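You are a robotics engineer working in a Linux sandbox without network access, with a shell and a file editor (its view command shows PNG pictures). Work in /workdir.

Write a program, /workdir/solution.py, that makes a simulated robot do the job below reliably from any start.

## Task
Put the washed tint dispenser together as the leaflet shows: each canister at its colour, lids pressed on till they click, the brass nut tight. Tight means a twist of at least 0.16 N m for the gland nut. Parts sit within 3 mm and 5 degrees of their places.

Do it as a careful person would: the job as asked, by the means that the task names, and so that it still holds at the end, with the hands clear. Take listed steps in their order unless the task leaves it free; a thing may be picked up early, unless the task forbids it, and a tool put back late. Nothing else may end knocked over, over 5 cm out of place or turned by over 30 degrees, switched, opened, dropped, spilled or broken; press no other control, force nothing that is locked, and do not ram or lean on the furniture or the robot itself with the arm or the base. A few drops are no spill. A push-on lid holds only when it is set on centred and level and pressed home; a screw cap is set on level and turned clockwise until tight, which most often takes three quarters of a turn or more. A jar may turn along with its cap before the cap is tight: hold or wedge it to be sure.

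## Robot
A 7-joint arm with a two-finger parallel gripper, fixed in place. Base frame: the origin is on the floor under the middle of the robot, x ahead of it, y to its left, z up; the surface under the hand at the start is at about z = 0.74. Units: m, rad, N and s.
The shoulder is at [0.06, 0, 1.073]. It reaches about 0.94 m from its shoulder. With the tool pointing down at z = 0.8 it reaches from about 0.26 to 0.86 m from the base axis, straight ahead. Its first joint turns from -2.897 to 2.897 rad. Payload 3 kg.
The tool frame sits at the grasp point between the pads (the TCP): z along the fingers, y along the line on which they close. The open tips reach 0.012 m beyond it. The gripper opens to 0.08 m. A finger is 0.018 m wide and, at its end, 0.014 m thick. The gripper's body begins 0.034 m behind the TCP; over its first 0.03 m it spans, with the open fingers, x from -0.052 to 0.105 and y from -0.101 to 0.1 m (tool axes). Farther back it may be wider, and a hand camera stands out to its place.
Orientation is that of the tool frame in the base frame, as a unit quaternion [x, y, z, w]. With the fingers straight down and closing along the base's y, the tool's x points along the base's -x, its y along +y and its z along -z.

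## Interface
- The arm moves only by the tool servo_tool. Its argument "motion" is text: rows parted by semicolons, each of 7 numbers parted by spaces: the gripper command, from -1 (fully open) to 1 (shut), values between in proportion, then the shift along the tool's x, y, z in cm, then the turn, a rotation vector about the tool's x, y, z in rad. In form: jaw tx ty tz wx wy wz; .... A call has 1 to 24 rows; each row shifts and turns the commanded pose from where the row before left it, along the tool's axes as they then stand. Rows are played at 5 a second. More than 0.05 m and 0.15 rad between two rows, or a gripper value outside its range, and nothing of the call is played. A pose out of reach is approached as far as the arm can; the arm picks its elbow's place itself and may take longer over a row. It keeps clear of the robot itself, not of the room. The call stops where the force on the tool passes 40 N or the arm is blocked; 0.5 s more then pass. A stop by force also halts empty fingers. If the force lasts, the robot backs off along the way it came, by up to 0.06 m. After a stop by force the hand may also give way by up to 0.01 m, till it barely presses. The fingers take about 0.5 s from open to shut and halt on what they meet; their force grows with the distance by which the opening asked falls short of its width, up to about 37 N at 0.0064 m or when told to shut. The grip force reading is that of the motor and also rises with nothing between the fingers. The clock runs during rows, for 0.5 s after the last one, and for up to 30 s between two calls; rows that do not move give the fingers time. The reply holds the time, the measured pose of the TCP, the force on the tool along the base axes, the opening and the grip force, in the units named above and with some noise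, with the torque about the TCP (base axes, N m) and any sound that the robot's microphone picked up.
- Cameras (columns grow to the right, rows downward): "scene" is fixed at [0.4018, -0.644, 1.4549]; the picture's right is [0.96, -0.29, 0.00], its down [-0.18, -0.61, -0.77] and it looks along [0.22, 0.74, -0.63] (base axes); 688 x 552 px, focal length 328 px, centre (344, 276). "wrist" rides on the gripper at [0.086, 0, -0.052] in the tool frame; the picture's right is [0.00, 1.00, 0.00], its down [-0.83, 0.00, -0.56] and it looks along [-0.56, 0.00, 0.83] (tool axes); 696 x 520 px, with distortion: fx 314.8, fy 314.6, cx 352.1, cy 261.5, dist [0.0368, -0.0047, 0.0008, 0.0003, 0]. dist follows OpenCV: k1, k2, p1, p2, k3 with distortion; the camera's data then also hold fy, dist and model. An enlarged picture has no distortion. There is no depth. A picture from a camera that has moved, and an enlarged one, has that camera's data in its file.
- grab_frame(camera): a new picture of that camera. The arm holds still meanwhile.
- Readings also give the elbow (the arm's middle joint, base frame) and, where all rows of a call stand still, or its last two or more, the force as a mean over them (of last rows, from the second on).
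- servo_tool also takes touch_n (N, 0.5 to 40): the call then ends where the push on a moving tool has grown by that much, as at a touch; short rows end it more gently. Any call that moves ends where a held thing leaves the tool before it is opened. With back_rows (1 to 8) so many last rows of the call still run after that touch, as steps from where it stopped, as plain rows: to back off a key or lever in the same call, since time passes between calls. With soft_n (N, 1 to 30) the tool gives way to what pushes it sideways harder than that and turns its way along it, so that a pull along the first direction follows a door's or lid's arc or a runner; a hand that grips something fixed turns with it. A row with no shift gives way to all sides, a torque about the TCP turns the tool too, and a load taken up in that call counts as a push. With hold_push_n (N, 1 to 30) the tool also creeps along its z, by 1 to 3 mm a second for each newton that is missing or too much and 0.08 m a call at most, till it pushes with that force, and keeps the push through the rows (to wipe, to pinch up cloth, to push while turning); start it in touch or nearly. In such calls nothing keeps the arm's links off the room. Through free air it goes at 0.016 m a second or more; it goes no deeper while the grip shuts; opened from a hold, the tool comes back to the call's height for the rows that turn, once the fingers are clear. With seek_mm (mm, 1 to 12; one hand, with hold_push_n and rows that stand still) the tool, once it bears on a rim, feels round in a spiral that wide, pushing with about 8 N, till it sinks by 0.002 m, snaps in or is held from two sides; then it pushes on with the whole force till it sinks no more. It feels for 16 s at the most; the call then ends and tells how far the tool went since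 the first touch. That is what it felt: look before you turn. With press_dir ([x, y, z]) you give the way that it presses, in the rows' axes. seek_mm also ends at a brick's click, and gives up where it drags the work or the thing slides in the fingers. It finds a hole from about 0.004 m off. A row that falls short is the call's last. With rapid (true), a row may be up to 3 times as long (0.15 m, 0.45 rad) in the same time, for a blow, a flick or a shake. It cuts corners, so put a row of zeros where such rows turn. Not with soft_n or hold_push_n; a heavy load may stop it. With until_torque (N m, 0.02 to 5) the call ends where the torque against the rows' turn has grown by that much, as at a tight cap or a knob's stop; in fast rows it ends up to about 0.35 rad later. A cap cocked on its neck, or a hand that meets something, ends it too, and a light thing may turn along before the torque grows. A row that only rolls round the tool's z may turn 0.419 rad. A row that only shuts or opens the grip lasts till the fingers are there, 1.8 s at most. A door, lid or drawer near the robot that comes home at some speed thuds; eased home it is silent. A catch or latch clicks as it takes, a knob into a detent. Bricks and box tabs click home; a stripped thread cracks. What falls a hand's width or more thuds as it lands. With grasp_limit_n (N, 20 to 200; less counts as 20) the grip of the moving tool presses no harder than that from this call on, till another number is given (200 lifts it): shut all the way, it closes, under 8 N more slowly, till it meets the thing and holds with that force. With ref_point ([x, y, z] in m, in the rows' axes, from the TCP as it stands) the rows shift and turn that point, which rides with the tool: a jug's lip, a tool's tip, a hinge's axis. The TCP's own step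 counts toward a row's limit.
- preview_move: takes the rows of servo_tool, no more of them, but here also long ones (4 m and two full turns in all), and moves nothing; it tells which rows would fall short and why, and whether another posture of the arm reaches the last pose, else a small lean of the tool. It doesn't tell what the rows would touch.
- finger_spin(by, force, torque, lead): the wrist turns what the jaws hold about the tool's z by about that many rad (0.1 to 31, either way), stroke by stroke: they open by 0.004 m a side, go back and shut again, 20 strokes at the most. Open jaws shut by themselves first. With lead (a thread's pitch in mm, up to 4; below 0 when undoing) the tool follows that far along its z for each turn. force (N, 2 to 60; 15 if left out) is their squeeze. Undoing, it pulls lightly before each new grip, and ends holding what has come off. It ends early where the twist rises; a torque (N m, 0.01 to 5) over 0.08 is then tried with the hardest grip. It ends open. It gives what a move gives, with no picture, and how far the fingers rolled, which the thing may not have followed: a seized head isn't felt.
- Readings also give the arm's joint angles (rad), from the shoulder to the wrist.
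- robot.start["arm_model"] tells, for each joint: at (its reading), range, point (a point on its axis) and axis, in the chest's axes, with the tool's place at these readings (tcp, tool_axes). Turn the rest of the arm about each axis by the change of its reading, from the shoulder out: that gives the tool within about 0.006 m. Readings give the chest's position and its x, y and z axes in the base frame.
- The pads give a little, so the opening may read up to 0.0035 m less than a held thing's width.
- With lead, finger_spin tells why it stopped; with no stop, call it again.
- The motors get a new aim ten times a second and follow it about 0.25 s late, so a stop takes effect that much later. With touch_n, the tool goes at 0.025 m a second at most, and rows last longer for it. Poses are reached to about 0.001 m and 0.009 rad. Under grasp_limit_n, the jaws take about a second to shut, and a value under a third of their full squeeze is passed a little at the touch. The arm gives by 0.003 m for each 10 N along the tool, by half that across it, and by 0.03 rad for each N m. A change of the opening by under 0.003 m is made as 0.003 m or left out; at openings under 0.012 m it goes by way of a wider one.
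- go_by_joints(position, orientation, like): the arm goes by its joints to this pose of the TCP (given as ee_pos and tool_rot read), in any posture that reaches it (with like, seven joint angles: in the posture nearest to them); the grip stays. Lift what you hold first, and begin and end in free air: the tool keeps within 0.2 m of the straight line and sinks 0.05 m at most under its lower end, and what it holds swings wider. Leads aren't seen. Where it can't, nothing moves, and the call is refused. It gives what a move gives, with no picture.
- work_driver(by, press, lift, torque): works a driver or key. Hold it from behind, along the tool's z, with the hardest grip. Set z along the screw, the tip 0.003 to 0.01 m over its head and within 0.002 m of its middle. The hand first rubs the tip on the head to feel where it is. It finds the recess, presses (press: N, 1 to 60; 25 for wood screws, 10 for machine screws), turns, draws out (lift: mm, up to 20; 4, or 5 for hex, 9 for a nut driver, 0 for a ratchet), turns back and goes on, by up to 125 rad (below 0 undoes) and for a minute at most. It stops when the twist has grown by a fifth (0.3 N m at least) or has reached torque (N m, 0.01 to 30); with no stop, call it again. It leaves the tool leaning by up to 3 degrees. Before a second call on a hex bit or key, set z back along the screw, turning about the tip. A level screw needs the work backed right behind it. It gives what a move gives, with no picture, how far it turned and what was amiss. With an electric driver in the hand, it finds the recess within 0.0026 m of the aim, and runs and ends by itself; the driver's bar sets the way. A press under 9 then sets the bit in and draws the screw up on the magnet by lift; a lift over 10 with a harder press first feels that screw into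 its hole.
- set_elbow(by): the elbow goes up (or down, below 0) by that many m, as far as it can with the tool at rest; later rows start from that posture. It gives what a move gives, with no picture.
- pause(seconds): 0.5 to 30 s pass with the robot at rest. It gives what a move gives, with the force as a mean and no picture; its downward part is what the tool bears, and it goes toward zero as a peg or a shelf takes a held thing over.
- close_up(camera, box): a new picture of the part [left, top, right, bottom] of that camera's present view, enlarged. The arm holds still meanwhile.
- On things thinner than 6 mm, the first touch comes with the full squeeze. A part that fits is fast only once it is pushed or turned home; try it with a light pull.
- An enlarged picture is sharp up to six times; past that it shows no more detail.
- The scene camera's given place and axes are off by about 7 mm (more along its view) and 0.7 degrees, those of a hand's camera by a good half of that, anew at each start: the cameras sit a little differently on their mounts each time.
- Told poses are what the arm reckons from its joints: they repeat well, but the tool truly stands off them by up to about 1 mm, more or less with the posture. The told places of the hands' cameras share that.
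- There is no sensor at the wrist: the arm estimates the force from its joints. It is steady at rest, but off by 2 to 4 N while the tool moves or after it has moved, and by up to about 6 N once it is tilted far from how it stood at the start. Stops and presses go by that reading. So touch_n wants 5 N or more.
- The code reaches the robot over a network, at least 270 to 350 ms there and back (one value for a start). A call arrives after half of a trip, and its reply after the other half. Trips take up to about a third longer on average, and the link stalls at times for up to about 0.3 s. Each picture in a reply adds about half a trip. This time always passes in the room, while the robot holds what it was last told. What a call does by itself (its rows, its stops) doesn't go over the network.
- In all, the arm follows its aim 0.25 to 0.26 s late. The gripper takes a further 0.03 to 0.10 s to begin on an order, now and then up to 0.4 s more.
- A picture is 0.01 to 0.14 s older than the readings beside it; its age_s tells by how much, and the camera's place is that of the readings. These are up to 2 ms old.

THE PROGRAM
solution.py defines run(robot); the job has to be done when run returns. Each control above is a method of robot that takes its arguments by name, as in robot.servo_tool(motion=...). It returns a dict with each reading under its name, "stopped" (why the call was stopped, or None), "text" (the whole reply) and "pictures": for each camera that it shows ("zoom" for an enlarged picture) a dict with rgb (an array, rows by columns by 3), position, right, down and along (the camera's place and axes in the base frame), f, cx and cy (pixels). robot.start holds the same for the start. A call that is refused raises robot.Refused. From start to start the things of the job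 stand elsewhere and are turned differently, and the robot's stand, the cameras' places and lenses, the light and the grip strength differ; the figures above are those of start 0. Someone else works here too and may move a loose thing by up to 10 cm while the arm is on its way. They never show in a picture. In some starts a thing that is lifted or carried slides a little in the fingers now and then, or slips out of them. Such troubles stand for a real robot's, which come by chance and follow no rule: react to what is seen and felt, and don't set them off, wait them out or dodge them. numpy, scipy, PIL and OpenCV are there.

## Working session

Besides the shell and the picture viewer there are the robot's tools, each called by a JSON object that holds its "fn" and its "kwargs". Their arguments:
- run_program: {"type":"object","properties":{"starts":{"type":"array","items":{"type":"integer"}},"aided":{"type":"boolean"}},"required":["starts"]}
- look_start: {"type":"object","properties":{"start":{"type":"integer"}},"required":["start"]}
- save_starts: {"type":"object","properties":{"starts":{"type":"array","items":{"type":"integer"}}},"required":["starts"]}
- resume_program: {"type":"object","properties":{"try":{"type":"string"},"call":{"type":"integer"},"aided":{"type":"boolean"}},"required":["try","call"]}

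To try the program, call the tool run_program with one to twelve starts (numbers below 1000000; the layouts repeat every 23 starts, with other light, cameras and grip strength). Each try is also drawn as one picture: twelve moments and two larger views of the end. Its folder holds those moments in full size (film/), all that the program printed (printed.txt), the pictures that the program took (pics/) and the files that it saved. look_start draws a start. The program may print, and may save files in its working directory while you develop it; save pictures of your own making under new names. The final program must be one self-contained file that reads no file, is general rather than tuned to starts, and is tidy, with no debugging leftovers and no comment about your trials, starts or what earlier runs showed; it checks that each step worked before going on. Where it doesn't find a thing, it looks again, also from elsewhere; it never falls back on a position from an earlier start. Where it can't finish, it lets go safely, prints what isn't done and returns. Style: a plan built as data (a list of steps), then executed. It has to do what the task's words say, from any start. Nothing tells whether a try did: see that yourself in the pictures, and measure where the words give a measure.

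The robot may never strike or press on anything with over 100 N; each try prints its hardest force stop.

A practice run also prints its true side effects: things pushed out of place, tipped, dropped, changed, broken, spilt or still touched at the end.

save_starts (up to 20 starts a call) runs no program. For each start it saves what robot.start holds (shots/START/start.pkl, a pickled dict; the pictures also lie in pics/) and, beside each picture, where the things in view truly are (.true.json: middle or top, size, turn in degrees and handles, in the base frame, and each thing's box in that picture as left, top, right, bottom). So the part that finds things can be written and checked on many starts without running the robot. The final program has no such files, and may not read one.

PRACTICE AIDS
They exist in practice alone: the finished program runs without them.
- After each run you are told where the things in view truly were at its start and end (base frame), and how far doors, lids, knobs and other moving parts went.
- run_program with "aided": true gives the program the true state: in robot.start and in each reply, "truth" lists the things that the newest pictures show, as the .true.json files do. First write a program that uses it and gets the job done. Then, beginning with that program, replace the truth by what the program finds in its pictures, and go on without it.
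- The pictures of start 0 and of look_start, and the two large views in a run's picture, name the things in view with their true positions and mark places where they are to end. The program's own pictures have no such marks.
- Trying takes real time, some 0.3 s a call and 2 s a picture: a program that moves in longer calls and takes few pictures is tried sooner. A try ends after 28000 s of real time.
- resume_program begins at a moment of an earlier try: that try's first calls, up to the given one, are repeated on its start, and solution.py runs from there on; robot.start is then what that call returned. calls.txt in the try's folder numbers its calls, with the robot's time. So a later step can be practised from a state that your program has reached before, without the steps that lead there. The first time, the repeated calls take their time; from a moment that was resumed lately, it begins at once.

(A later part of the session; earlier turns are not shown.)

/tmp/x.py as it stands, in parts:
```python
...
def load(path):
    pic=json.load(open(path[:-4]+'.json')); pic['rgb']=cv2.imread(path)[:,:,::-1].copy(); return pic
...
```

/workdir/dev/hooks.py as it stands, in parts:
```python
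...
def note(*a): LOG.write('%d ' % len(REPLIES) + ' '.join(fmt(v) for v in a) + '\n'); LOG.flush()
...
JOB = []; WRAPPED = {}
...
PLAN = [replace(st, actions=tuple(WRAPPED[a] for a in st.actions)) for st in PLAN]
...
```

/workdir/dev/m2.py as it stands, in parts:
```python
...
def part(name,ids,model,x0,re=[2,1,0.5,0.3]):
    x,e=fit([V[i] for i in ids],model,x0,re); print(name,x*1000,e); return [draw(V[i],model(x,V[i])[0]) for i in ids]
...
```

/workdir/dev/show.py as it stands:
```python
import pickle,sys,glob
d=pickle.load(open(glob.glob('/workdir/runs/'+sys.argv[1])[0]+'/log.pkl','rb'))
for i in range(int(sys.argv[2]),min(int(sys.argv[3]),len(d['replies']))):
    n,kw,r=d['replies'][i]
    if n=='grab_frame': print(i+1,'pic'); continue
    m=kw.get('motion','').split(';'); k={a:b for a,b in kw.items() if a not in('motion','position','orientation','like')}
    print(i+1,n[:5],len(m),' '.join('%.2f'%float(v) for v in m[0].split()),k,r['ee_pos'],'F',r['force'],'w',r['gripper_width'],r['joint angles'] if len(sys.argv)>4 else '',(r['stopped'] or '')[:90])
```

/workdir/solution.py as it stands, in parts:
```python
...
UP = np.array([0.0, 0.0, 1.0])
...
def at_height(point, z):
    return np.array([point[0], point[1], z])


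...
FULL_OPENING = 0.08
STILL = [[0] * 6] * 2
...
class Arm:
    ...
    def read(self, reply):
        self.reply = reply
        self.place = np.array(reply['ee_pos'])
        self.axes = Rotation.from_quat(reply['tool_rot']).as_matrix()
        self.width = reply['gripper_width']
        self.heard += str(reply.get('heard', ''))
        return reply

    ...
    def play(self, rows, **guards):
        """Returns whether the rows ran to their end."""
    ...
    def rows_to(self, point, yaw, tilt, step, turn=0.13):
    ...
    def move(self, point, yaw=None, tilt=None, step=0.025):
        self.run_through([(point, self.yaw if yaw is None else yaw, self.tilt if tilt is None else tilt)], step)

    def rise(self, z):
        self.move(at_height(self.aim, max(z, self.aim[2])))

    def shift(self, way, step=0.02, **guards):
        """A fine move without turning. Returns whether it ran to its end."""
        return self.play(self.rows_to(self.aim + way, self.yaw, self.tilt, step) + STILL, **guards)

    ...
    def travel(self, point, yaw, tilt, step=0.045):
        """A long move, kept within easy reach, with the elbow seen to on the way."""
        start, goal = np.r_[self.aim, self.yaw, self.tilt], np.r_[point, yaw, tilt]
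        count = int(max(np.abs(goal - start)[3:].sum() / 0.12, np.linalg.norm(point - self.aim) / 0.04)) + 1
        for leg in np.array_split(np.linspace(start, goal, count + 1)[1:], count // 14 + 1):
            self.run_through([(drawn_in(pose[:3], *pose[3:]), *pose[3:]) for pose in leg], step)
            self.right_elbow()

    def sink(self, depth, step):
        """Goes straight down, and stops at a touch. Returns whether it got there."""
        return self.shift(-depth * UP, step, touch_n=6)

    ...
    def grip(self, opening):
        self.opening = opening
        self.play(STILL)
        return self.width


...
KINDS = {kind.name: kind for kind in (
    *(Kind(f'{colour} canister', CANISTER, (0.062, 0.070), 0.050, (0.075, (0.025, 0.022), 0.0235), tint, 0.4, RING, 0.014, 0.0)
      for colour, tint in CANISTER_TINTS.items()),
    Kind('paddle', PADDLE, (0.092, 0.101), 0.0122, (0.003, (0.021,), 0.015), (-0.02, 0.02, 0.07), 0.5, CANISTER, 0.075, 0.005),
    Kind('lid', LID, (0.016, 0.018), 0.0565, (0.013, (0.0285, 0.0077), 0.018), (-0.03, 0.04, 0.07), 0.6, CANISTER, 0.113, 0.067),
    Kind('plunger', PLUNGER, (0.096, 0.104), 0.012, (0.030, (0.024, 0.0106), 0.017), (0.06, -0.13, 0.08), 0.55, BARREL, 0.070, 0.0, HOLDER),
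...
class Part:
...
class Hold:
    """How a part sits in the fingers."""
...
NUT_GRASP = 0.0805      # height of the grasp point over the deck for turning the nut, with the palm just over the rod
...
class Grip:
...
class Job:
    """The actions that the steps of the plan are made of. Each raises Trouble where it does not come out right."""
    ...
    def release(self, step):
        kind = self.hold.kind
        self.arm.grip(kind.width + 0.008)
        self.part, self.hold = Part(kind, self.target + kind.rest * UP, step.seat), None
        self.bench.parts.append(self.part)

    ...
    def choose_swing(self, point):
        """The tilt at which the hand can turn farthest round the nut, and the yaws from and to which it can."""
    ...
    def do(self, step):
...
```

{"fn": "run_program", "kwargs": {"starts": [2,8,16]}}

```text
start 2: the program ran to its end; ended at 1103 s after 586 calls; force stops 0; side effects: none; picture: runs/028_start2/film.png
truly, at the start (base frame, m): red tint canister middle [0.4, 0.729, 0.777], turned -30.0 degrees; stirring paddle middle [0.554, 0.125, 0.794], turned -37.0 degrees; yellow tint canister middle [0.35, 0.602, 0.777], turned -31.0 degrees; stirring paddle middle [0.771, 0.347, 0.794], turned 109.0 degrees; blue tint canister middle [0.412, 0.524, 0.777], turned -19.0 degrees; stirring paddle middle [0.633, 0.349, 0.794], turned -152.0 degrees; pump plunger middle [0.695, 0.288, 0.801], turned -7.0 degrees; canister lid middle [0.297, 0.444, 0.746], turned -33.0 degrees; canister lid middle [0.363, 0.293, 0.746], turned -93.0 degrees; canister lid middle [0.538, 0.447, 0.746], turned 142.0 degrees; gland nut middle [0.509, 0.349, 0.747], turned 122.0 degrees; short post middle [0.202, 0.633, 0.783], turned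 -45.0 degrees; short post middle [0.244, 0.675, 0.783], turned -45.0 degrees; long post middle [0.286, 0.718, 0.811], turned -45.0 degrees; post holder middle [0.265, 0.697, 0.75], turned -45.0 degrees; short shelf middle [0.185, 0.741, 0.745], turned 45.0 degrees
truly, at the end (base frame, m): red tint canister middle [0.533, 0.549, 0.822], turned -151.0 degrees; stirring paddle middle [0.638, 0.442, 0.844], turned 5.0 degrees; yellow tint canister middle [0.586, 0.497, 0.822], turned -37.0 degrees; stirring paddle middle [0.586, 0.497, 0.844], turned 164.0 degrees; blue tint canister middle [0.638, 0.443, 0.822], turned 1.0 degrees; stirring paddle middle [0.533, 0.55, 0.844], turned -44.0 degrees; pump plunger middle [0.691, 0.391, 0.841], turned 17.0 degrees; canister lid middle [0.586, 0.497, 0.858], turned -37.0 degrees; canister lid middle [0.533, 0.549, 0.858], turned -81.0 degrees; canister lid middle [0.638, 0.443, 0.858], turned -161.0 degrees; gland nut middle [0.691, 0.391, 0.852], turned 138.0 degrees; leaflet middle [0.795, 0.557, 0.873], turned -45.0 degrees; plunger holder middle [0.695, 0.288, 0.755], turned -7.0 degrees

start 8: the program ran to its end; ended at 17627 s after 8506 calls; force stops 0; side effects: none; picture: runs/028_start8/film.png
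truly, at the start (base frame, m): red tint canister middle [0.511, 0.576, 0.777], turned 95.0 degrees; stirring paddle middle [0.639, 0.133, 0.794], turned -20.0 degrees; yellow tint canister middle [0.634, 0.658, 0.777], turned -128.0 degrees; stirring paddle middle [0.497, 0.293, 0.794], turned 84.0 degrees; blue tint canister middle [0.58, 0.504, 0.777], turned 159.0 degrees; stirring paddle middle [0.856, 0.042, 0.794], turned 28.0 degrees; pump plunger middle [0.714, 0.169, 0.801], turned -53.0 degrees; canister lid middle [0.39, 0.438, 0.746], turned 138.0 degrees; canister lid middle [0.517, 0.407, 0.746], turned 21.0 degrees; canister lid middle [0.605, 0.318, 0.746], turned 75.0 degrees; gland nut middle [0.686, 0.359, 0.747], turned -139.0 degrees
truly, at the end (base frame, m): red tint canister middle [0.674, 0.479, 0.822], turned 81.0 degrees; stirring paddle middle [0.673, 0.478, 0.844], turned 6.0 degrees; yellow tint canister middle [0.727, 0.427, 0.822], turned -46.0 degrees; stirring paddle middle [0.726, 0.426, 0.844], turned 83.0 degrees; blue tint canister middle [0.779, 0.372, 0.822], turned 135.0 degrees; stirring paddle middle [0.778, 0.371, 0.844], turned 52.0 degrees; pump plunger middle [0.833, 0.32, 0.841], turned 79.0 degrees; canister lid middle [0.779, 0.372, 0.858], turned 52.0 degrees; canister lid middle [0.727, 0.427, 0.858], turned 42.0 degrees; canister lid middle [0.674, 0.479, 0.858], turned 105.0 degrees; gland nut middle [0.832, 0.32, 0.852], turned 165.0 degrees; leaflet middle [0.9, 0.52, 0.873], turned -44.0 degrees; plunger holder middle [0.714, 0.169, 0.755], turned -53.0 degrees
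truly, parts that move: light switch rocker turns from -7 (shut) to 7 (open) degrees: 7 at the start, 7 to 7 on the way, 7 at the end
nut at barrel: it does not get tight
nut at barrel: it does not get tight
nut at barrel: it does not get tight
nut at barrel: it does not get tight
nut at barrel: it does not get tight
nut at barrel: it does not get tight
Traceback (most recent call last):
  File "solution.py", line 1113, in run
    try: _run(Spy(robot))
         ~~~~^^^^^^^^^^^^
  File "solution.py", line 1073, in run
    job.do(step)
    ~~~~~~^^^^^^
  File "solution.py", line 1049, in do
    raise Trouble('it failed again and again')
<run_path>.Trouble: it failed again and again

start 16: the program ran to its end; ended at 1066 s after 574 calls; force stops 0; side effects: none; picture: runs/028_start16/film.png
truly, at the start (base frame, m): red tint canister middle [0.739, 0.432, 0.777], turned -91.0 degrees; stirring paddle middle [0.881, 0.159, 0.794], turned -124.0 degrees; yellow tint canister middle [0.822, 0.43, 0.777], turned 125.0 degrees; stirring paddle middle [0.771, -0.115, 0.794], turned -55.0 degrees; blue tint canister middle [0.787, 0.336, 0.777], turned 148.0 degrees; stirring paddle middle [0.58, -0.084, 0.794], turned -21.0 degrees; pump plunger middle [0.853, -0.085, 0.801], turned -117.0 degrees; canister lid middle [0.671, 0.314, 0.746], turned 29.0 degrees; canister lid middle [0.514, 0.166, 0.746], turned -101.0 degrees; canister lid middle [0.678, 0.18, 0.746], turned 63.0 degrees; gland nut middle [0.745, 0.036, 0.747], turned 43.0 degrees
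truly, at the end (base frame, m): red tint canister middle [0.815, 0.261, 0.822], turned -90.0 degrees; stirring paddle middle [0.814, 0.26, 0.844], turned -78.0 degrees; yellow tint canister middle [0.816, 0.187, 0.822], turned -160.0 degrees; stirring paddle middle [0.815, 0.186, 0.844], turned -34.0 degrees; blue tint canister middle [0.824, 0.112, 0.828], turned 81.0 degrees; stirring paddle middle [0.833, 0.112, 0.848], turned -14.0 degrees; pump plunger middle [0.815, 0.039, 0.841], turned -111.0 degrees; canister lid middle [0.816, 0.187, 0.858], turned 31.0 degrees; canister lid middle [0.837, 0.112, 0.861], turned -99.0 degrees; canister lid middle [0.815, 0.261, 0.858], turned 66.0 degrees; gland nut middle [0.815, 0.038, 0.852], turned 141.0 degrees; plunger holder middle [0.853, -0.085, 0.755], turned -117.0 degrees; leaflet middle [1.033, 0.152, 0.873], turned -89.0 degrees
truly, parts that move: light switch rocker turns from -7 (shut) to 7 (open) degrees: 7 at the start, 7 to 7 on the way, 7 at the end
blue canister at blue: it is no longer where it was
```

```bash
cd /workdir && grep -n -A60 '===== nut' runs/028_start8/log.txt | cut -c1-260; echo; grep -v -E 'locate|gripped' runs/028_start16/log.txt | cut -c1-200
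```

```text
143:493 ===== nut barrel
144-497 grip [685.8 358.3 740.5] cost 0.07 h0.017 o0.049 t0.3 turn 0.4 -0.4
145-501 locate 0.930 [0.1 -0.4 0.0]
146-506 locate 0.726 [-0.7 -1.0 0.0]
147-509 gripped 0.0347 <0.2 -0.3 -16.1 t0.304>
148-512 watch 0.0347 <2.3 0.3 -17.0 t0.304> 1.000 <0.1 0.3 -16.1 t0.304>
149-516 watch 0.0347 <1.5 -0.0 -17.4 t0.305> 0.998 <-1.6 -0.0 -16.1 t0.305>
150-516 target 0.506 [-1.8 0.8 -0.1]
151-519 watch 0.0347 <1.5 -0.1 -17.3 t0.307> 0.997 <-1.5 -0.1 -16.1 t0.307>
152-519 target 0.538 [-0.3 0.2 0.0]
153-523 miss 4 [0.3 0.1 -113.8]
154-524 lower False 0.0020 [1.2 -0.1 -68.0] [-1.5, 0.8, 1.7]
155-526 REMEDY {'twist': 0.0} 0.0020 [1.2 -0.1 -68.0] None
156-527 lower False 0.0019 [1.1 -0.0 -67.9] [0.1, 1.1, 1.9]
157-528 swing 0.300 -0.262 -0.785
158-537 stroke 0.524 0.0351 [-0.0 1.2 0.1] [5.7, 4.8, 2.4] [-0.38, 0.32, 0.29] None
159-542 stroke 1.047 0.0351 [0.5 0.9 -0.3] [-0.7, 5.8, 2.1] [-0.4, -0.02, 0.18] None
160-547 stroke 1.571 0.0349 [-0.1 1.1 0.0] [4.7, 5.6, 1.1] [-0.38, 0.15, 0.19] None
161-552 stroke 2.094 0.0351 [0.3 0.8 0.6] [3.6, 5.1, 0.9] [-0.39, 0.04, 0.07] None
162-557 stroke 2.618 0.0351 [0.4 0.8 -0.2] [1.5, 6.4, 2.5] [-0.39, 0.27, 0.13] None
163-562 stroke 3.142 0.0351 [0.2 0.9 -0.2] [0.9, 6.2, 1.4] [-0.35, 0.14, 0.14] None
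164-567 stroke 3.665 0.0349 [0.4 0.8 -0.9] [2.8, 2.6, 1.5] [-0.19, -0.07, 0.37] None
165-572 stroke 4.189 0.0349 [0.9 0.8 -0.6] [-1.5, 7.3, 3.3] [-0.52, -0.07, 0.14] None
166-577 stroke 4.709 0.0344 [-0.5 1.2 0.1] [-0.6, 0.6, 0.2] [-0.1, -0.07, 0.33] stopped in row 6: the torque grew by the amount asked; the commanded pose is now the measured one
167-580 spin None 0.209 [830.2 320.1 865.9]
168-584 stroke 5.233 0.0353 [-0.2 1.0 -0.1] [4.9, 3.7, 1.2] [-0.2, 0.23, 0.1] None
169-589 stroke 5.757 0.0353 [0.1 1.1 -0.2] [1.6, 5.7, 3.7] [-0.34, 0.09, 0.24] None
170-594 stroke 6.280 0.0353 [0.3 0.9 0.0] [5.3, 6.5, 3.0] [-0.54, 0.14, 0.28] None
171-599 stroke 6.804 0.0353 [0.3 0.8 0.0] [4.7, 3.7, 0.6] [-0.32, 0.08, 0.1] None
172-604 stroke 7.327 0.0353 [-0.0 1.1 0.0] [3.2, 2.0, -0.3] [-0.01, -0.14, 0.21] None
173-609 stroke 7.851 0.0353 [0.4 0.8 -0.2] [4.7, 4.4, 1.3] [-0.38, 0.04, 0.23] None
174-614 stroke 8.375 0.0353 [-0.0 0.9 -0.7] [5.3, 4.7, 0.8] [-0.32, 0.1, 0.24] None
175-619 stroke 8.898 0.0353 [0.9 0.8 0.0] [3.4, 1.2, 2.8] [-0.01, 0.14, 0.31] None
176-624 stroke 9.422 0.0353 [0.1 1.1 -0.2] [4.4, 4.0, 1.4] [-0.15, 0.14, 0.24] None
177-629 stroke 9.945 0.0353 [-0.1 1.2 -0.6] [-0.5, -0.5, 0.4] [-0.12, -0.06, 0.26] None
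178-634 stroke 10.469 0.0351 [0.3 0.9 -0.1] [-0.6, 4.5, 0.4] [-0.25, -0.05, 0.31] None
179-639 stroke 10.993 0.0351 [0.5 1.0 -0.4] [1.4, 4.3, 0.6] [-0.13, 0.06, 0.18] None
180-644 stroke 11.516 0.0351 [0.8 0.6 0.0] [3.0, 4.5, 1.5] [-0.41, -0.03, 0.19] None
181-649 stroke 12.040 0.0351 [-0.0 1.2 0.3] [3.5, 4.9, 2.7] [-0.32, 0.11, 0.1] None
182-654 stroke 12.563 0.0349 [0.7 0.9 -0.3] [2.5, 3.9, 2.2] [-0.28, 0.08, 0.31] None
183-659 stroke 13.087 0.0351 [-0.1 1.1 -0.6] [1.3, 5.7, 1.4] [-0.32, 0.06, 0.28] None
184-664 stroke 13.611 0.0349 [-0.3 1.0 -0.1] [3.2, 2.7, -0.8] [-0.19, -0.16, 0.28] None
185-669 stroke 14.134 0.0349 [-0.0 1.0 -0.2] [0.0, 6.7, 2.2] [-0.36, -0.06, 0.19] None
186-674 stroke 14.658 0.0344 [0.6 0.8 0.2] [2.6, 1.7, 1.3] [-0.26, -0.04, 0.27] None
187-679 stroke 15.181 0.0344 [0.1 1.0 -0.2] [4.4, 3.3, 1.0] [-0.22, 0.06, 0.33] None
188-684 stroke 15.705 0.0344 [0.9 0.8 0.5] [4.5, 1.8, 0.8] [-0.06, 0.09, 0.22] None
189-689 stroke 16.229 0.0344 [0.1 1.1 0.1] [4.3, 3.5, 2.2] [-0.33, 0.19, 0.29] None
190-694 stroke 16.752 0.0344 [0.3 1.1 -0.5] [4.0, 2.5, 0.2] [-0.15, -0.06, 0.27] None
191-699 stroke 17.276 0.0344 [-0.4 1.2 0.1] [4.8, 3.1, 1.2] [-0.22, 0.18, 0.33] None
192-704 stroke 17.799 0.0344 [0.6 0.8 0.0] [4.1, -0.6, 1.5] [-0.11, 0.02, 0.37] None
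193-709 stroke 18.323 0.0344 [0.2 1.0 0.3] [4.8, 2.6, 1.2] [-0.2, 0.23, 0.28] None
194-712 spin None 0.209 [829.8 320.0 866.3]
195-716 stroke 18.847 0.0342 [-0.5 1.2 0.3] [-2.2, 3.1, 2.4] [-0.05, 0.04, 0.47] None
196-719 spin None 0.209 [830.2 320.0 866.5]
197-723 stroke 18.896 0.0342 [-0.6 -0.1 -0.2] [1.2, 1.3, 1.6] [-0.19, 0.08, 0.07] stopped in row 2: the torque grew by the amount asked; the commanded pose is now the measured one
198-726 spin None 0.209 [830.1 320.1 865.9]
199-730 stroke 18.975 0.0344 [-0.1 -0.1 -0.2] [0.1, 2.1, 1.3] [-0.37, 0.08, 0.13] stopped in row 3: the torque grew by the amount asked; the commanded pose is now the measured one
200-733 spin None 0.209 [830.0 320.1 865.9]
201-737 stroke 19.134 0.0344 [0.5 0.1 -0.8] [-0.4, 1.0, 1.9] [-0.2, 0.11, 0.26] stopped in row 4: the torque grew by the amount asked; the commanded pose is now the measured one
202-740 spin None 0.209 [830.3 320.2 866.2]
203-744 stroke 19.282 0.0342 [-0.7 0.2 0.6] [0.0, 2.1, 1.7] [-0.28, 0.11, 0.24] stopped in row 4: the torque grew by the amount asked; the commanded pose is now the measured one

71 ===== red canister red
77 grip [739.4 432.8 740.5] cost 0.02 h0.062 o0.064 t0.1 turn 0.3 0.5
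91 watch 0.0500 <2.2 0.4 -62.6 t0.093> 0.866 <1.3 0.4 -61.6 t0.093>
95 watch 0.0500 <1.8 0.4 -62.4 t0.096> 0.865 <1.0 0.4 -61.6 t0.096>
95 target 0.856 [0.1 -0.5 -0.0]
98 watch 0.0500 <1.1 0.2 -61.9 t0.098> 0.842 <0.9 0.2 -61.6 t0.098>
98 target 0.913 [0.0 0.0 -0.0]
101 miss 3 [0.1 0.1 -16.0]
102 lower True -0.0001 [-0.1 0.0 0.1] [-1.1, 0.7, 4.0]
107 check 0.884 [0.1 0.1 -0.7]
109 ===== yellow canister yellow
112 grip [821.6 431.2 740.5] cost 0.12 h0.062 o0.064 t-0.5 turn 3.1 -1.6
129 watch 0.0495 <-0.6 -0.4 -62.4 t-0.503> 0.972 <-0.6 -0.4 -62.2 t-0.503>
137 watch 0.0495 <-0.8 -0.1 -62.4 t-0.501> 0.944 <-0.8 -0.1 -62.2 t-0.501>
137 target 0.892 [0.3 -0.3 -0.0]
140 watch 0.0495 <-0.7 -0.1 -62.8 t-0.501> 0.956 <-0.9 -0.1 -62.2 t-0.501>
140 target 0.913 [-0.1 -0.0 -0.0]
143 miss 3 [0.1 -0.2 -16.8]
144 lower True 0.0000 [-0.3 0.3 -0.0] [-1.0, -0.1, 2.4]
149 check 0.912 [0.2 -0.6 -0.6]
151 ===== blue canister blue
155 grip [787.3 337.1 740.5] cost 0.06 h0.062 o0.064 t-0.3 turn 1.8 1.2
164 TROUBLE it is no longer where it was [787.0 336.8 840.3]
167 ===== blue canister blue
174 grip [871.4 346.5 740.5] cost 0.67 h0.070 o0.064 t-0.6 turn 3.1 2.2
191 watch 0.0490 <0.3 -0.4 -71.1 t-0.605> 0.898 <0.0 -0.4 -70.1 t-0.605>
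197 watch 0.0490 <0.6 -0.1 -70.4 t-0.602> 0.880 <0.5 -0.1 -70.1 t-0.602>
197 target 0.854 [-0.0 -0.4 -0.0]
200 watch 0.0490 <0.6 -0.1 -70.4 t-0.602> 0.914 <0.5 -0.1 -70.1 t-0.602>
200 target 0.846 [0.1 -0.0 -0.0]
204 miss 4 [-0.0 0.1 -15.9]
205 lower True 0.0002 [0.5 -0.0 -0.2] [-3.2, 1.7, 4.1]
210 check 0.877 [-0.6 -0.5 -0.6]
212 ===== paddle red
216 grip [879.8 160.1 740.5] cost 0.19 h0.101 o0.026 t0.3 turn -0.1 0.5
230 watch 0.0115 <-1.0 0.1 -101.4 t0.289> 0.525 <-1.2 0.1 -101.2 t0.289>
235 watch 0.0115 <0.4 0.8 -101.8 t0.285> 0.645 <-0.1 0.8 -101.2 t0.285>
235 target 0.760 [-0.1 -0.6 -0.1]
238 watch 0.0115 <0.6 0.3 -101.9 t0.288> 0.619 <0.1 0.3 -101.2 t0.288>
238 target 0.744 [0.1 0.0 0.0]
247 miss 9 [0.2 -0.0 -76.5]
249 lower True 0.0002 [1.0 1.2 -5.2] [-2.8, -0.7, 4.4]
254 check 0.626 [-1.3 -1.0 -0.8]
256 ===== paddle yellow
260 grip [770.9 -114.4 740.5] cost 0.01 h0.092 o0.026 t0.0 turn 0.5 0.5
274 watch 0.0123 <-1.1 0.3 -92.0 t-0.016> 0.578 <-1.2 0.3 -91.8 t-0.016>
278 watch 0.0123 <-0.9 0.5 -92.1 t-0.017> 0.559 <-1.1 0.5 -91.8 t-0.017>
278 target 0.785 [0.2 -0.8 0.0]
281 watch 0.0123 <-0.3 0.3 -92.1 t-0.016> 0.622 <-0.5 0.3 -91.8 t-0.016>
281 target 0.771 [0.0 -0.0 0.0]
284 miss 3 [0.0 -0.1 -77.3]
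286 lower True 0.0001 [1.0 0.6 -5.1] [-2.0, 0.6, 4.3]
291 check 0.753 [-1.7 -1.3 0.5]
293 ===== paddle blue
296 grip [579.8 -82.6 740.5] cost 0.01 h0.092 o0.026 t0.0 turn 0.5 0.5
310 watch 0.0123 <0.0 0.8 -92.9 t-0.013> 0.616 <-0.3 0.8 -92.3 t-0.013>
314 watch 0.0123 <0.1 0.4 -92.9 t-0.011> 0.645 <-0.2 0.4 -92.3 t-0.011>
314 target 0.771 [-0.4 -0.9 -0.0]
317 watch 0.0123 <0.2 0.3 -92.6 t-0.013> 0.623 <0.0 0.3 -92.3 t-0.013>
317 target 0.750 [-0.1 -0.0 0.0]
320 miss 3 [0.1 -0.1 -77.6]
322 lower True 0.0005 [0.8 1.0 -5.5] [-1.3, 0.2, 1.2]
327 check 0.681 [-1.3 -1.4 1.3]
329 ===== lid red
332 grip [677.0 180.5 740.5] cost 0.02 h0.016 o0.071 t0.1 turn 0.5 0.5
347 watch 0.0555 <0.8 0.3 -16.5 t0.094> 0.845 <0.1 0.3 -16.0 t0.094>
351 watch 0.0555 <1.0 0.3 -16.7 t0.094> 0.849 <-0.1 0.3 -16.0 t0.094>
351 target 0.743 [-0.9 -1.3 -0.3]
354 watch 0.0555 <1.1 0.1 -16.3 t0.094> 0.854 <0.6 0.1 -16.0 t0.094>
354 target 0.708 [0.2 0.0 -0.0]
361 miss 7 [0.1 -0.2 -115.0]
362 lower False 0.0006 [-0.2 0.5 -67.6] [-1.6, 0.2, 1.7]
368 press 18  [1.0 0.5 0.1] [-1.6, 1.9, 9.6] None
369 HEARD snap
370 press 26 snap [1.7 1.1 -0.9] [-1.9, -0.3, 14.5] None
374 check 0.793 [0.8 0.3 -1.5]
376 ===== lid yellow
379 grip [670.4 315.0 740.5] cost 0.01 h0.016 o0.071 t0.0 turn 0.4 0.7
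394 watch 0.0560 <0.3 0.4 -16.8 t-0.004> 0.839 <-0.8 0.4 -16.0 t-0.004>
398 watch 0.0560 <0.4 0.2 -17.0 t-0.003> 0.905 <-0.9 0.2 -16.0 t-0.003>
398 target 0.813 [-0.7 -1.5 -0.2]
401 watch 0.0560 <0.4 0.3 -17.1 t-0.000> 0.845 <-0.9 0.3 -16.0 t-0.000>
401 target 0.785 [0.1 0.1 -0.1]
408 miss 7 [0.1 0.2 -114.5]
410 lower True 0.0007 [-0.1 0.5 -67.7] [-1.0, 0.2, 7.2]
415 HEARD snap
416 press 18 snap [0.6 -0.1 -0.8] [-2.3, -1.2, 8.5] None
420 check 0.741 [1.3 0.6 -1.3]
422 ===== lid blue
425 grip [513.3 166.3 740.5] cost 0.01 h0.016 o0.071 t0.0 turn 0.5 0.8
440 watch 0.0563 <0.8 0.3 -17.0 t-0.007> 0.869 <0.1 0.3 -16.4 t-0.007>
444 watch 0.0563 <1.2 0.5 -16.9 t-0.006> 0.863 <0.5 0.5 -16.4 t-0.006>
444 target 0.768 [-0.7 -0.8 -0.1]
447 watch 0.0563 <0.9 0.5 -16.9 t-0.003> 0.877 <0.2 0.5 -16.4 t-0.003>
447 target 0.780 [0.0 0.0 -0.0]
454 miss 7 [0.0 -0.1 -114.7]
456 lower True 0.0004 [-0.2 0.3 -67.4] [-1.7, 0.2, 5.2]
462 press 18  [0.5 0.2 0.0] [-0.7, 0.5, 8.4] None
463 HEARD snap
464 press 26 snap [0.2 0.4 -1.0] [-3.8, 0.0, 13.4] None
468 check 0.735 [1.2 0.2 -1.6]
470 ===== plunger barrel
473 grip [852.3 -84.3 745.5] cost 0.02 h0.096 o0.026 t0.1 turn 0.5 0.5
487 watch 0.0120 <0.5 0.5 -96.9 t0.102> 0.758 <0.1 0.5 -96.3 t0.102>
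492 watch 0.0120 <0.7 0.4 -96.7 t0.094> 0.768 <0.4 0.4 -96.3 t0.094>
492 target 0.506 [-0.1 0.6 -0.0]
495 watch 0.0120 <0.5 0.3 -96.5 t0.099> 0.748 <0.4 0.3 -96.3 t0.099>
495 target 0.551 [-0.0 0.0 -0.0]
501 miss 6 [-0.2 0.0 -71.5]
502 lower False 0.0283 [-0.5 0.2 -28.3] [-0.9, 0.3, 1.4]
504 REMEDY {'twist': 0.25} 0.0199 [0.5 -0.2 -19.9] None
505 lower False 0.0176 [0.6 -0.3 -17.6] [0.7, 1.3, -1.9]
507 REMEDY {'twist': -0.25} 0.0034 [0.6 -1.0 -3.4] None
508 lower True -0.0001 [0.7 -0.7 0.1] [-0.2, 1.4, 3.6]
513 check 0.459 [-1.5 -0.3 1.1]
515 ===== nut barrel
518 grip [744.7 37.2 740.5] cost 0.29 h0.018 o0.049 t-0.7 turn 3.1 -1.4
537 watch 0.0348 <0.3 -0.4 -19.0 t-0.707> 0.949 <0.2 -0.4 -18.5 t-0.707>
544 watch 0.0348 <-0.4 -0.2 -19.0 t-0.706> 0.913 <-0.5 -0.2 -18.5 t-0.706>
544 target 0.577 [0.2 0.7 -0.0]
547 watch 0.0348 <-0.2 -0.1 -19.0 t-0.710> 0.925 <-0.4 -0.1 -18.5 t-0.710>
547 target 0.503 [0.1 0.0 -0.0]
557 miss 9 [0.2 -0.3 -113.4]
559 lower True 0.0006 [0.3 -0.1 -66.6] [-3.0, -1.6, 4.8]
560 swing 0.0000 -1.441 None
566 spin None 9.006 [814.7 38.9 864.4]
567 spin it has come off its thread and is still held 4.957 [814.8 38.4 865.2]
568 spin the twist at the wrist rose to the torque asked for 4.189 [814.9 38.4 866.1]
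572 check 0.831 [-0.4 0.1 -0.7]
```

View /workdir/runs/028_start16/film.png

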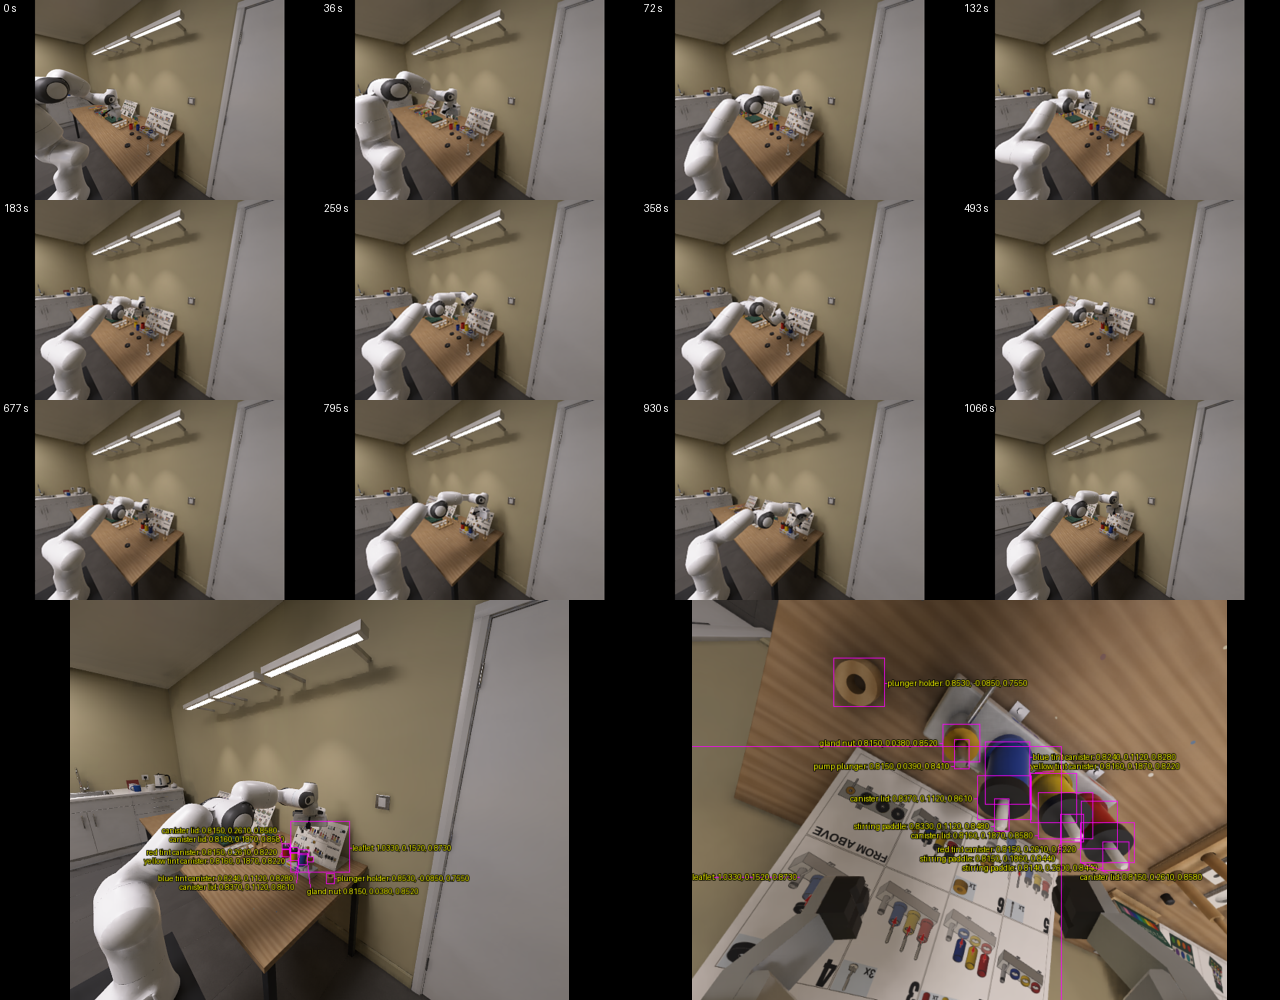

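```bash
cd /workdir && python dev/show.py 028_start16 556 575 | cut -c1-260; ls runs/028_start16/pics | tail -14; cat dev/mont.py; python - <<'EOF'
import glob,cv2,numpy as np
fs=sorted(glob.glob('/workdir/runs/028_start16/pics/*_wrist.png'))[-9:]
ims=[cv2.resize(cv2.imread(f),None,fx=0.6,fy=0.6) for f in fs]
cv2.imwrite('/tmp/m.png',np.vstack([np.hstack(ims[i:i+3]) for i in (0,3,6)]))
EOF
```

```text
557 servo 3 1.00 0.02 -0.03 0.02 0.00 0.00 0.00 {} [0.815, 0.0391, 0.9174] F [-0.7, -1.5, -1.5] w 0.0348  
558 servo 24 1.00 -0.13 0.00 0.15 0.00 0.00 0.00 {'touch_n': 6} [0.815, 0.0388, 0.8706] F [-2.3, -1.6, 1.6] w 0.0348  
559 servo 3 1.00 -0.13 0.00 0.15 0.00 0.00 0.00 {'touch_n': 6} [0.815, 0.0388, 0.8706] F [-3.0, -1.6, 4.8] w 0.0345  
560 servo 2 -0.07 0.00 0.00 0.00 0.00 0.00 0.00 {} [0.815, 0.0388, 0.8705] F [-1.6, -2.1, 0.9] w 0.0425  
561 servo 3 -0.07 1.32 0.00 -1.55 0.00 0.00 0.00 {} [0.8149, 0.0382, 0.9286] F [-1.0, -2.1, -0.9] w 0.0425  
562 servo 6 -0.07 -0.00 0.00 -0.00 0.00 -0.12 0.00 {} [0.815, 0.0369, 0.9287] F [-1.1, -0.5, -0.1] w 0.0425  
563 servo 1 -0.07 0.07 0.04 -0.14 0.00 0.00 0.00 {} [0.8154, 0.039, 0.9305] F [-1.3, 0.5, 0.3] w 0.0425  
564 servo 3 -0.07 0.00 -0.03 0.40 0.00 0.00 0.00 {} [0.814, 0.0389, 0.9266] F [-0.1, 0.8, 0.8] w 0.0425  
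565 servo 23 -0.07 0.00 0.00 0.29 0.00 0.00 0.00 {'touch_n': 6} [0.8146, 0.0392, 0.866] F [-1.5, 0.4, 0.7] w 0.0425  
566 finge 1  {'by': 9, 'torque': 0.27, 'lead': 0.1} [0.8147, 0.0389, 0.8644] F [-1.0, -0.2, -0.3] w 0.0535  
567 finge 1  {'by': 9, 'torque': 0.27, 'lead': 0.1} [0.8148, 0.0384, 0.8652] F [-0.3, 0.1, 0.0] w 0.0345  it has come off its thread and is still held
568 finge 1  {'by': 9, 'torque': 0.27, 'lead': 0.1} [0.8149, 0.0384, 0.8661] F [-0.6, 1.7, 0.6] w 0.0535  the twist at the wrist rose to the torque asked for
569 servo 3 -0.07 0.00 0.01 -2.13 0.00 -0.00 0.00 {} [0.8148, 0.0386, 0.9303] F [-1.5, 0.0, -0.8] w 0.0425  
570 servo 2 -1.00 0.00 0.00 0.00 0.00 0.00 0.00 {} [0.8149, 0.0386, 0.9304] F [-1.4, -0.1, -0.6] w 0.0795  
571 pause 1  {'seconds': 0.5} [0.8149, 0.0386, 0.9304] F [-1.5, 0.0, -0.6] w 0.0795  
572 pic
573 servo 1 -1.00 0.00 0.00 -2.00 0.00 0.00 0.00 {} [0.8148, 0.0386, 0.9494] F [-1.0, 0.0, -0.4] w 0.0795  
574 servo 2 -1.00 0.01 -0.00 -4.00 0.00 0.00 0.00 {} [0.8149, 0.0387, 1.0301] F [-1.4, 1.1, -0.9] w 0.0795  
570_wrist.json
570_wrist.png
576_wrist.json
576_wrist.png
582_wrist.json
582_wrist.png
590_wrist.json
590_wrist.png
597_wrist.json
597_wrist.png
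600_wrist.json
600_wrist.png
628_wrist.json
628_wrist.png
import cv2, numpy as np
def mont(ims, name, cols=4, w=520, h=390, labels=None):
    out=[]
    for i,im in enumerate(ims):
        s=min(w/im.shape[1],h/im.shape[0]); im=cv2.resize(im,None,fx=s,fy=s,interpolation=cv2.INTER_AREA if s<1 else cv2.INTER_CUBIC)
        t=np.zeros((h,w,3),np.uint8); t[:min(h,im.shape[0]),:min(w,im.shape[1])]=im[:h,:w]
        cv2.putText(t,str(labels[i] if labels else i),(4,18),0,0.6,(255,255,0),2); out.append(t)
    while len(out)%cols: out.append(np.zeros((h,w,3),np.uint8))
    cv2.imwrite(name,np.vstack([np.hstack(out[i:i+cols]) for i in range(0,len(out),cols)])[:,:,::-1])
```

View /tmp/m.png

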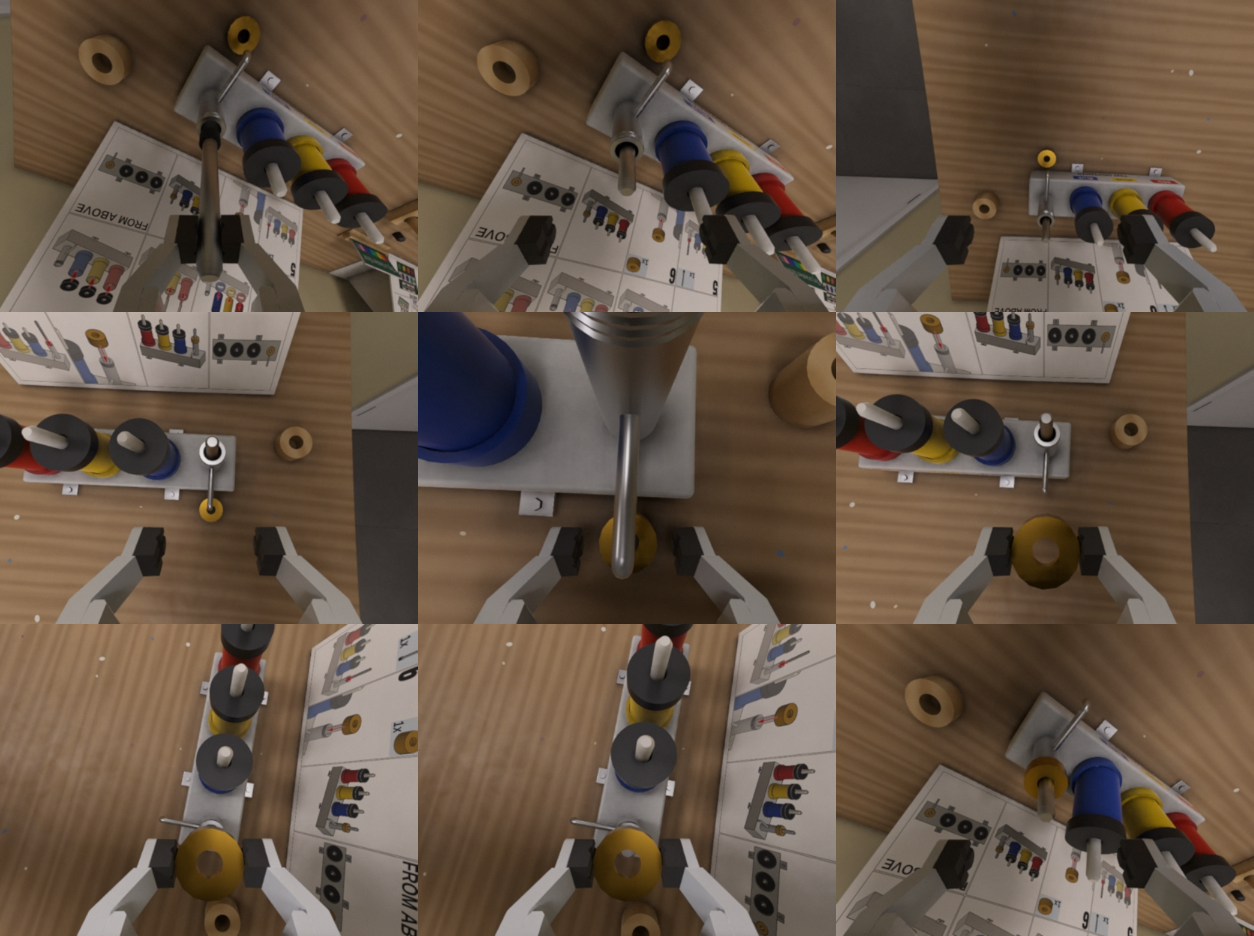

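```bash
cd /workdir && cat > dev/resume.py <<'EOF'

def restore(robot, run, call):
    import glob
    d = pickle.load(open(glob.glob('/workdir/runs/' + run)[0] + '/log.pkl', 'rb'))
    robot.start['arm_model'] = d['model']
    job = Job(robot); B = job.bench; B.__dict__.update(d['bench']); B.clutter = B.clutter.astype(np.float32)
    entry = [e for e in d['state'] if e[0] <= call][-1]; st = pickle.loads(entry[4])
    B.parts = [Part(KINDS[n], f, seat) for n, f, seat in st['parts']]
    index = [i for i, s in enumerate(PLAN) if (s.part, s.seat) == entry[2:4]][0]; kind = KINDS[entry[2]]
    job.target = st['target']; job.grip = st['grip'] and Grip(**st['grip']); job.hold = st['hold'] and Hold(kind, *st['hold'])
    if st['part'] is not None:
        job.part = ([p for p in B.parts if np.allclose(p.foot, st['part'])] or [Part(kind, st['part'])])[0]
    jaw = [float(kw['motion'].split()[0]) for n, kw, r in d['replies'][:call] if n == 'servo_tool'][-1]
    job.arm.opening = (1 - jaw) / 2 * FULL_OPENING
    JOB[:] = [job]
    return job, index, [a.__name__ for a in PLAN[index].actions].index(entry[1])
def go_on(job, index, first):
    step = PLAN[index]
    job.do(replace(step, actions=step.actions), first)
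    for step in PLAN[index + 1:]: job.do(step)
EOF
cat > dev/r1.py <<'EOF'
def _run(robot):
    job, index, first = restore(robot, '028_start8', 527)
    arm = job.arm; step = PLAN[index]
    job.release(step)
    point, opening = job.target + NUT_GRASP * UP, job.part.kind.width + 0.008
    tilt, start, end = job.choose_swing(point)
    arm.rise(0.93); arm.travel(arm.aim, start, tilt); arm.move(at_height(point, 0.93), start, tilt)
    arm.shift(at_height(point - arm.place, -0.004)); arm.sink(arm.place[2] - point[2], 0.003)
    def tz(n=4): return np.array([arm.reply['ft_torque'][2]] + [arm.read(robot.pause(seconds=0.5))['ft_torque'][2] for _ in range(n - 1)])
    for k in range(41):
        arm.move(point, start, tilt)
        arm.grip(0)
        before = arm.place - point
        arm.play(arm.rows_to(arm.aim, end, tilt, 1, 0.1) + STILL)
        n = 4 if k < 4 or k > 33 else 1
        a = tz(n); f = arm.reply['force']; after = arm.place - point
        arm.grip(opening); b = tz(n)
        point = point + 0.5 * at_height(after, 0)
        note(k, before, after, f, a, b, '%.2f' % (a.mean() - b.mean()))
EOF
cat src/*.py dev/hooks.py dev/resume.py dev/r1.py > solution.py; python dev/show.py 028_start8 524 532 | cut -c1-200
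```

```text
525 servo 4 1.00 0.00 0.00 0.00 0.00 0.00 0.00 {'hold_push_n': 10, 'press_dir': [0.3005861331523996, -0.005323934387512372, 0.9537398137223407]} [0.8308, 0.32, 0.8696] F [-8.3, -2.3, 9.3] w 0.0344  
526 servo 3 1.00 -0.09 0.00 -0.29 0.01 0.00 -0.00 {} [0.8308, 0.32, 0.8696] F [-6.8, -1.5, 5.4] w 0.0344  
527 servo 4 1.00 0.05 -0.00 0.17 0.00 0.00 -0.00 {'touch_n': 6} [0.8308, 0.32, 0.8695] F [0.1, 1.1, 1.9] w 0.0344  stopped in row 4: the force on the tool changed by as much as was asked; the commande
528 servo 2 -0.07 0.00 0.00 0.00 0.00 0.00 0.00 {} [0.8306, 0.3198, 0.8684] F [0.8, 2.7, 0.9] w 0.0435  
529 servo 3 -0.07 -0.61 -0.01 -1.92 -0.00 0.00 0.00 {} [0.831, 0.3202, 0.9285] F [0.9, 1.4, 1.4] w 0.0435  
530 servo 2 -0.07 -0.00 0.00 0.00 -0.02 0.00 -0.06 {} [0.8316, 0.3206, 0.9299] F [-0.6, 1.4, 0.8] w 0.0435  
531 servo 1 -0.07 0.12 -0.06 -0.05 0.00 -0.00 0.00 {} [0.8305, 0.3193, 0.9294] F [0.2, 3.1, 2.2] w 0.0435  
532 servo 3 -0.07 0.12 0.05 0.38 0.00 0.00 0.00 {} [0.8304, 0.3194, 0.9253] F [0.6, 3.9, 4.5] w 0.0435  
```

{"fn": "resume_program", "kwargs": {"try": "028_start8", "call": 527}}

```text
start 8: the program ran to its end; ended at 1328 s after 236 calls; force stops 0; side effects: none; picture: runs/029_start8/film.png
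truly, at the start (base frame, m): red tint canister middle [0.511, 0.576, 0.777], turned 95.0 degrees; stirring paddle middle [0.639, 0.133, 0.794], turned -20.0 degrees; yellow tint canister middle [0.634, 0.658, 0.777], turned -128.0 degrees; stirring paddle middle [0.497, 0.293, 0.794], turned 84.0 degrees; blue tint canister middle [0.58, 0.504, 0.777], turned 159.0 degrees; stirring paddle middle [0.856, 0.042, 0.794], turned 28.0 degrees; pump plunger middle [0.714, 0.169, 0.801], turned -53.0 degrees; canister lid middle [0.39, 0.438, 0.746], turned 138.0 degrees; canister lid middle [0.517, 0.407, 0.746], turned 21.0 degrees; canister lid middle [0.605, 0.318, 0.746], turned 75.0 degrees; gland nut middle [0.686, 0.359, 0.747], turned -139.0 degrees
truly, at the end (base frame, m): red tint canister middle [0.674, 0.479, 0.822], turned 81.0 degrees; stirring paddle middle [0.673, 0.478, 0.844], turned 6.0 degrees; yellow tint canister middle [0.727, 0.427, 0.822], turned -46.0 degrees; stirring paddle middle [0.726, 0.426, 0.844], turned 83.0 degrees; blue tint canister middle [0.779, 0.372, 0.822], turned 135.0 degrees; stirring paddle middle [0.778, 0.371, 0.844], turned 52.0 degrees; pump plunger middle [0.833, 0.32, 0.841], turned 79.0 degrees; canister lid middle [0.779, 0.372, 0.858], turned 52.0 degrees; canister lid middle [0.727, 0.427, 0.858], turned 42.0 degrees; canister lid middle [0.674, 0.479, 0.858], turned 105.0 degrees; gland nut middle [0.832, 0.32, 0.852], turned 165.0 degrees; leaflet middle [0.9, 0.52, 0.873], turned -44.0 degrees; plunger holder middle [0.714, 0.169, 0.755], turned -53.0 degrees
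truly, parts that move: light switch rocker turns from -7 (shut) to 7 (open) degrees: 7 at the start, 7 to 7 on the way, 7 at the end
```

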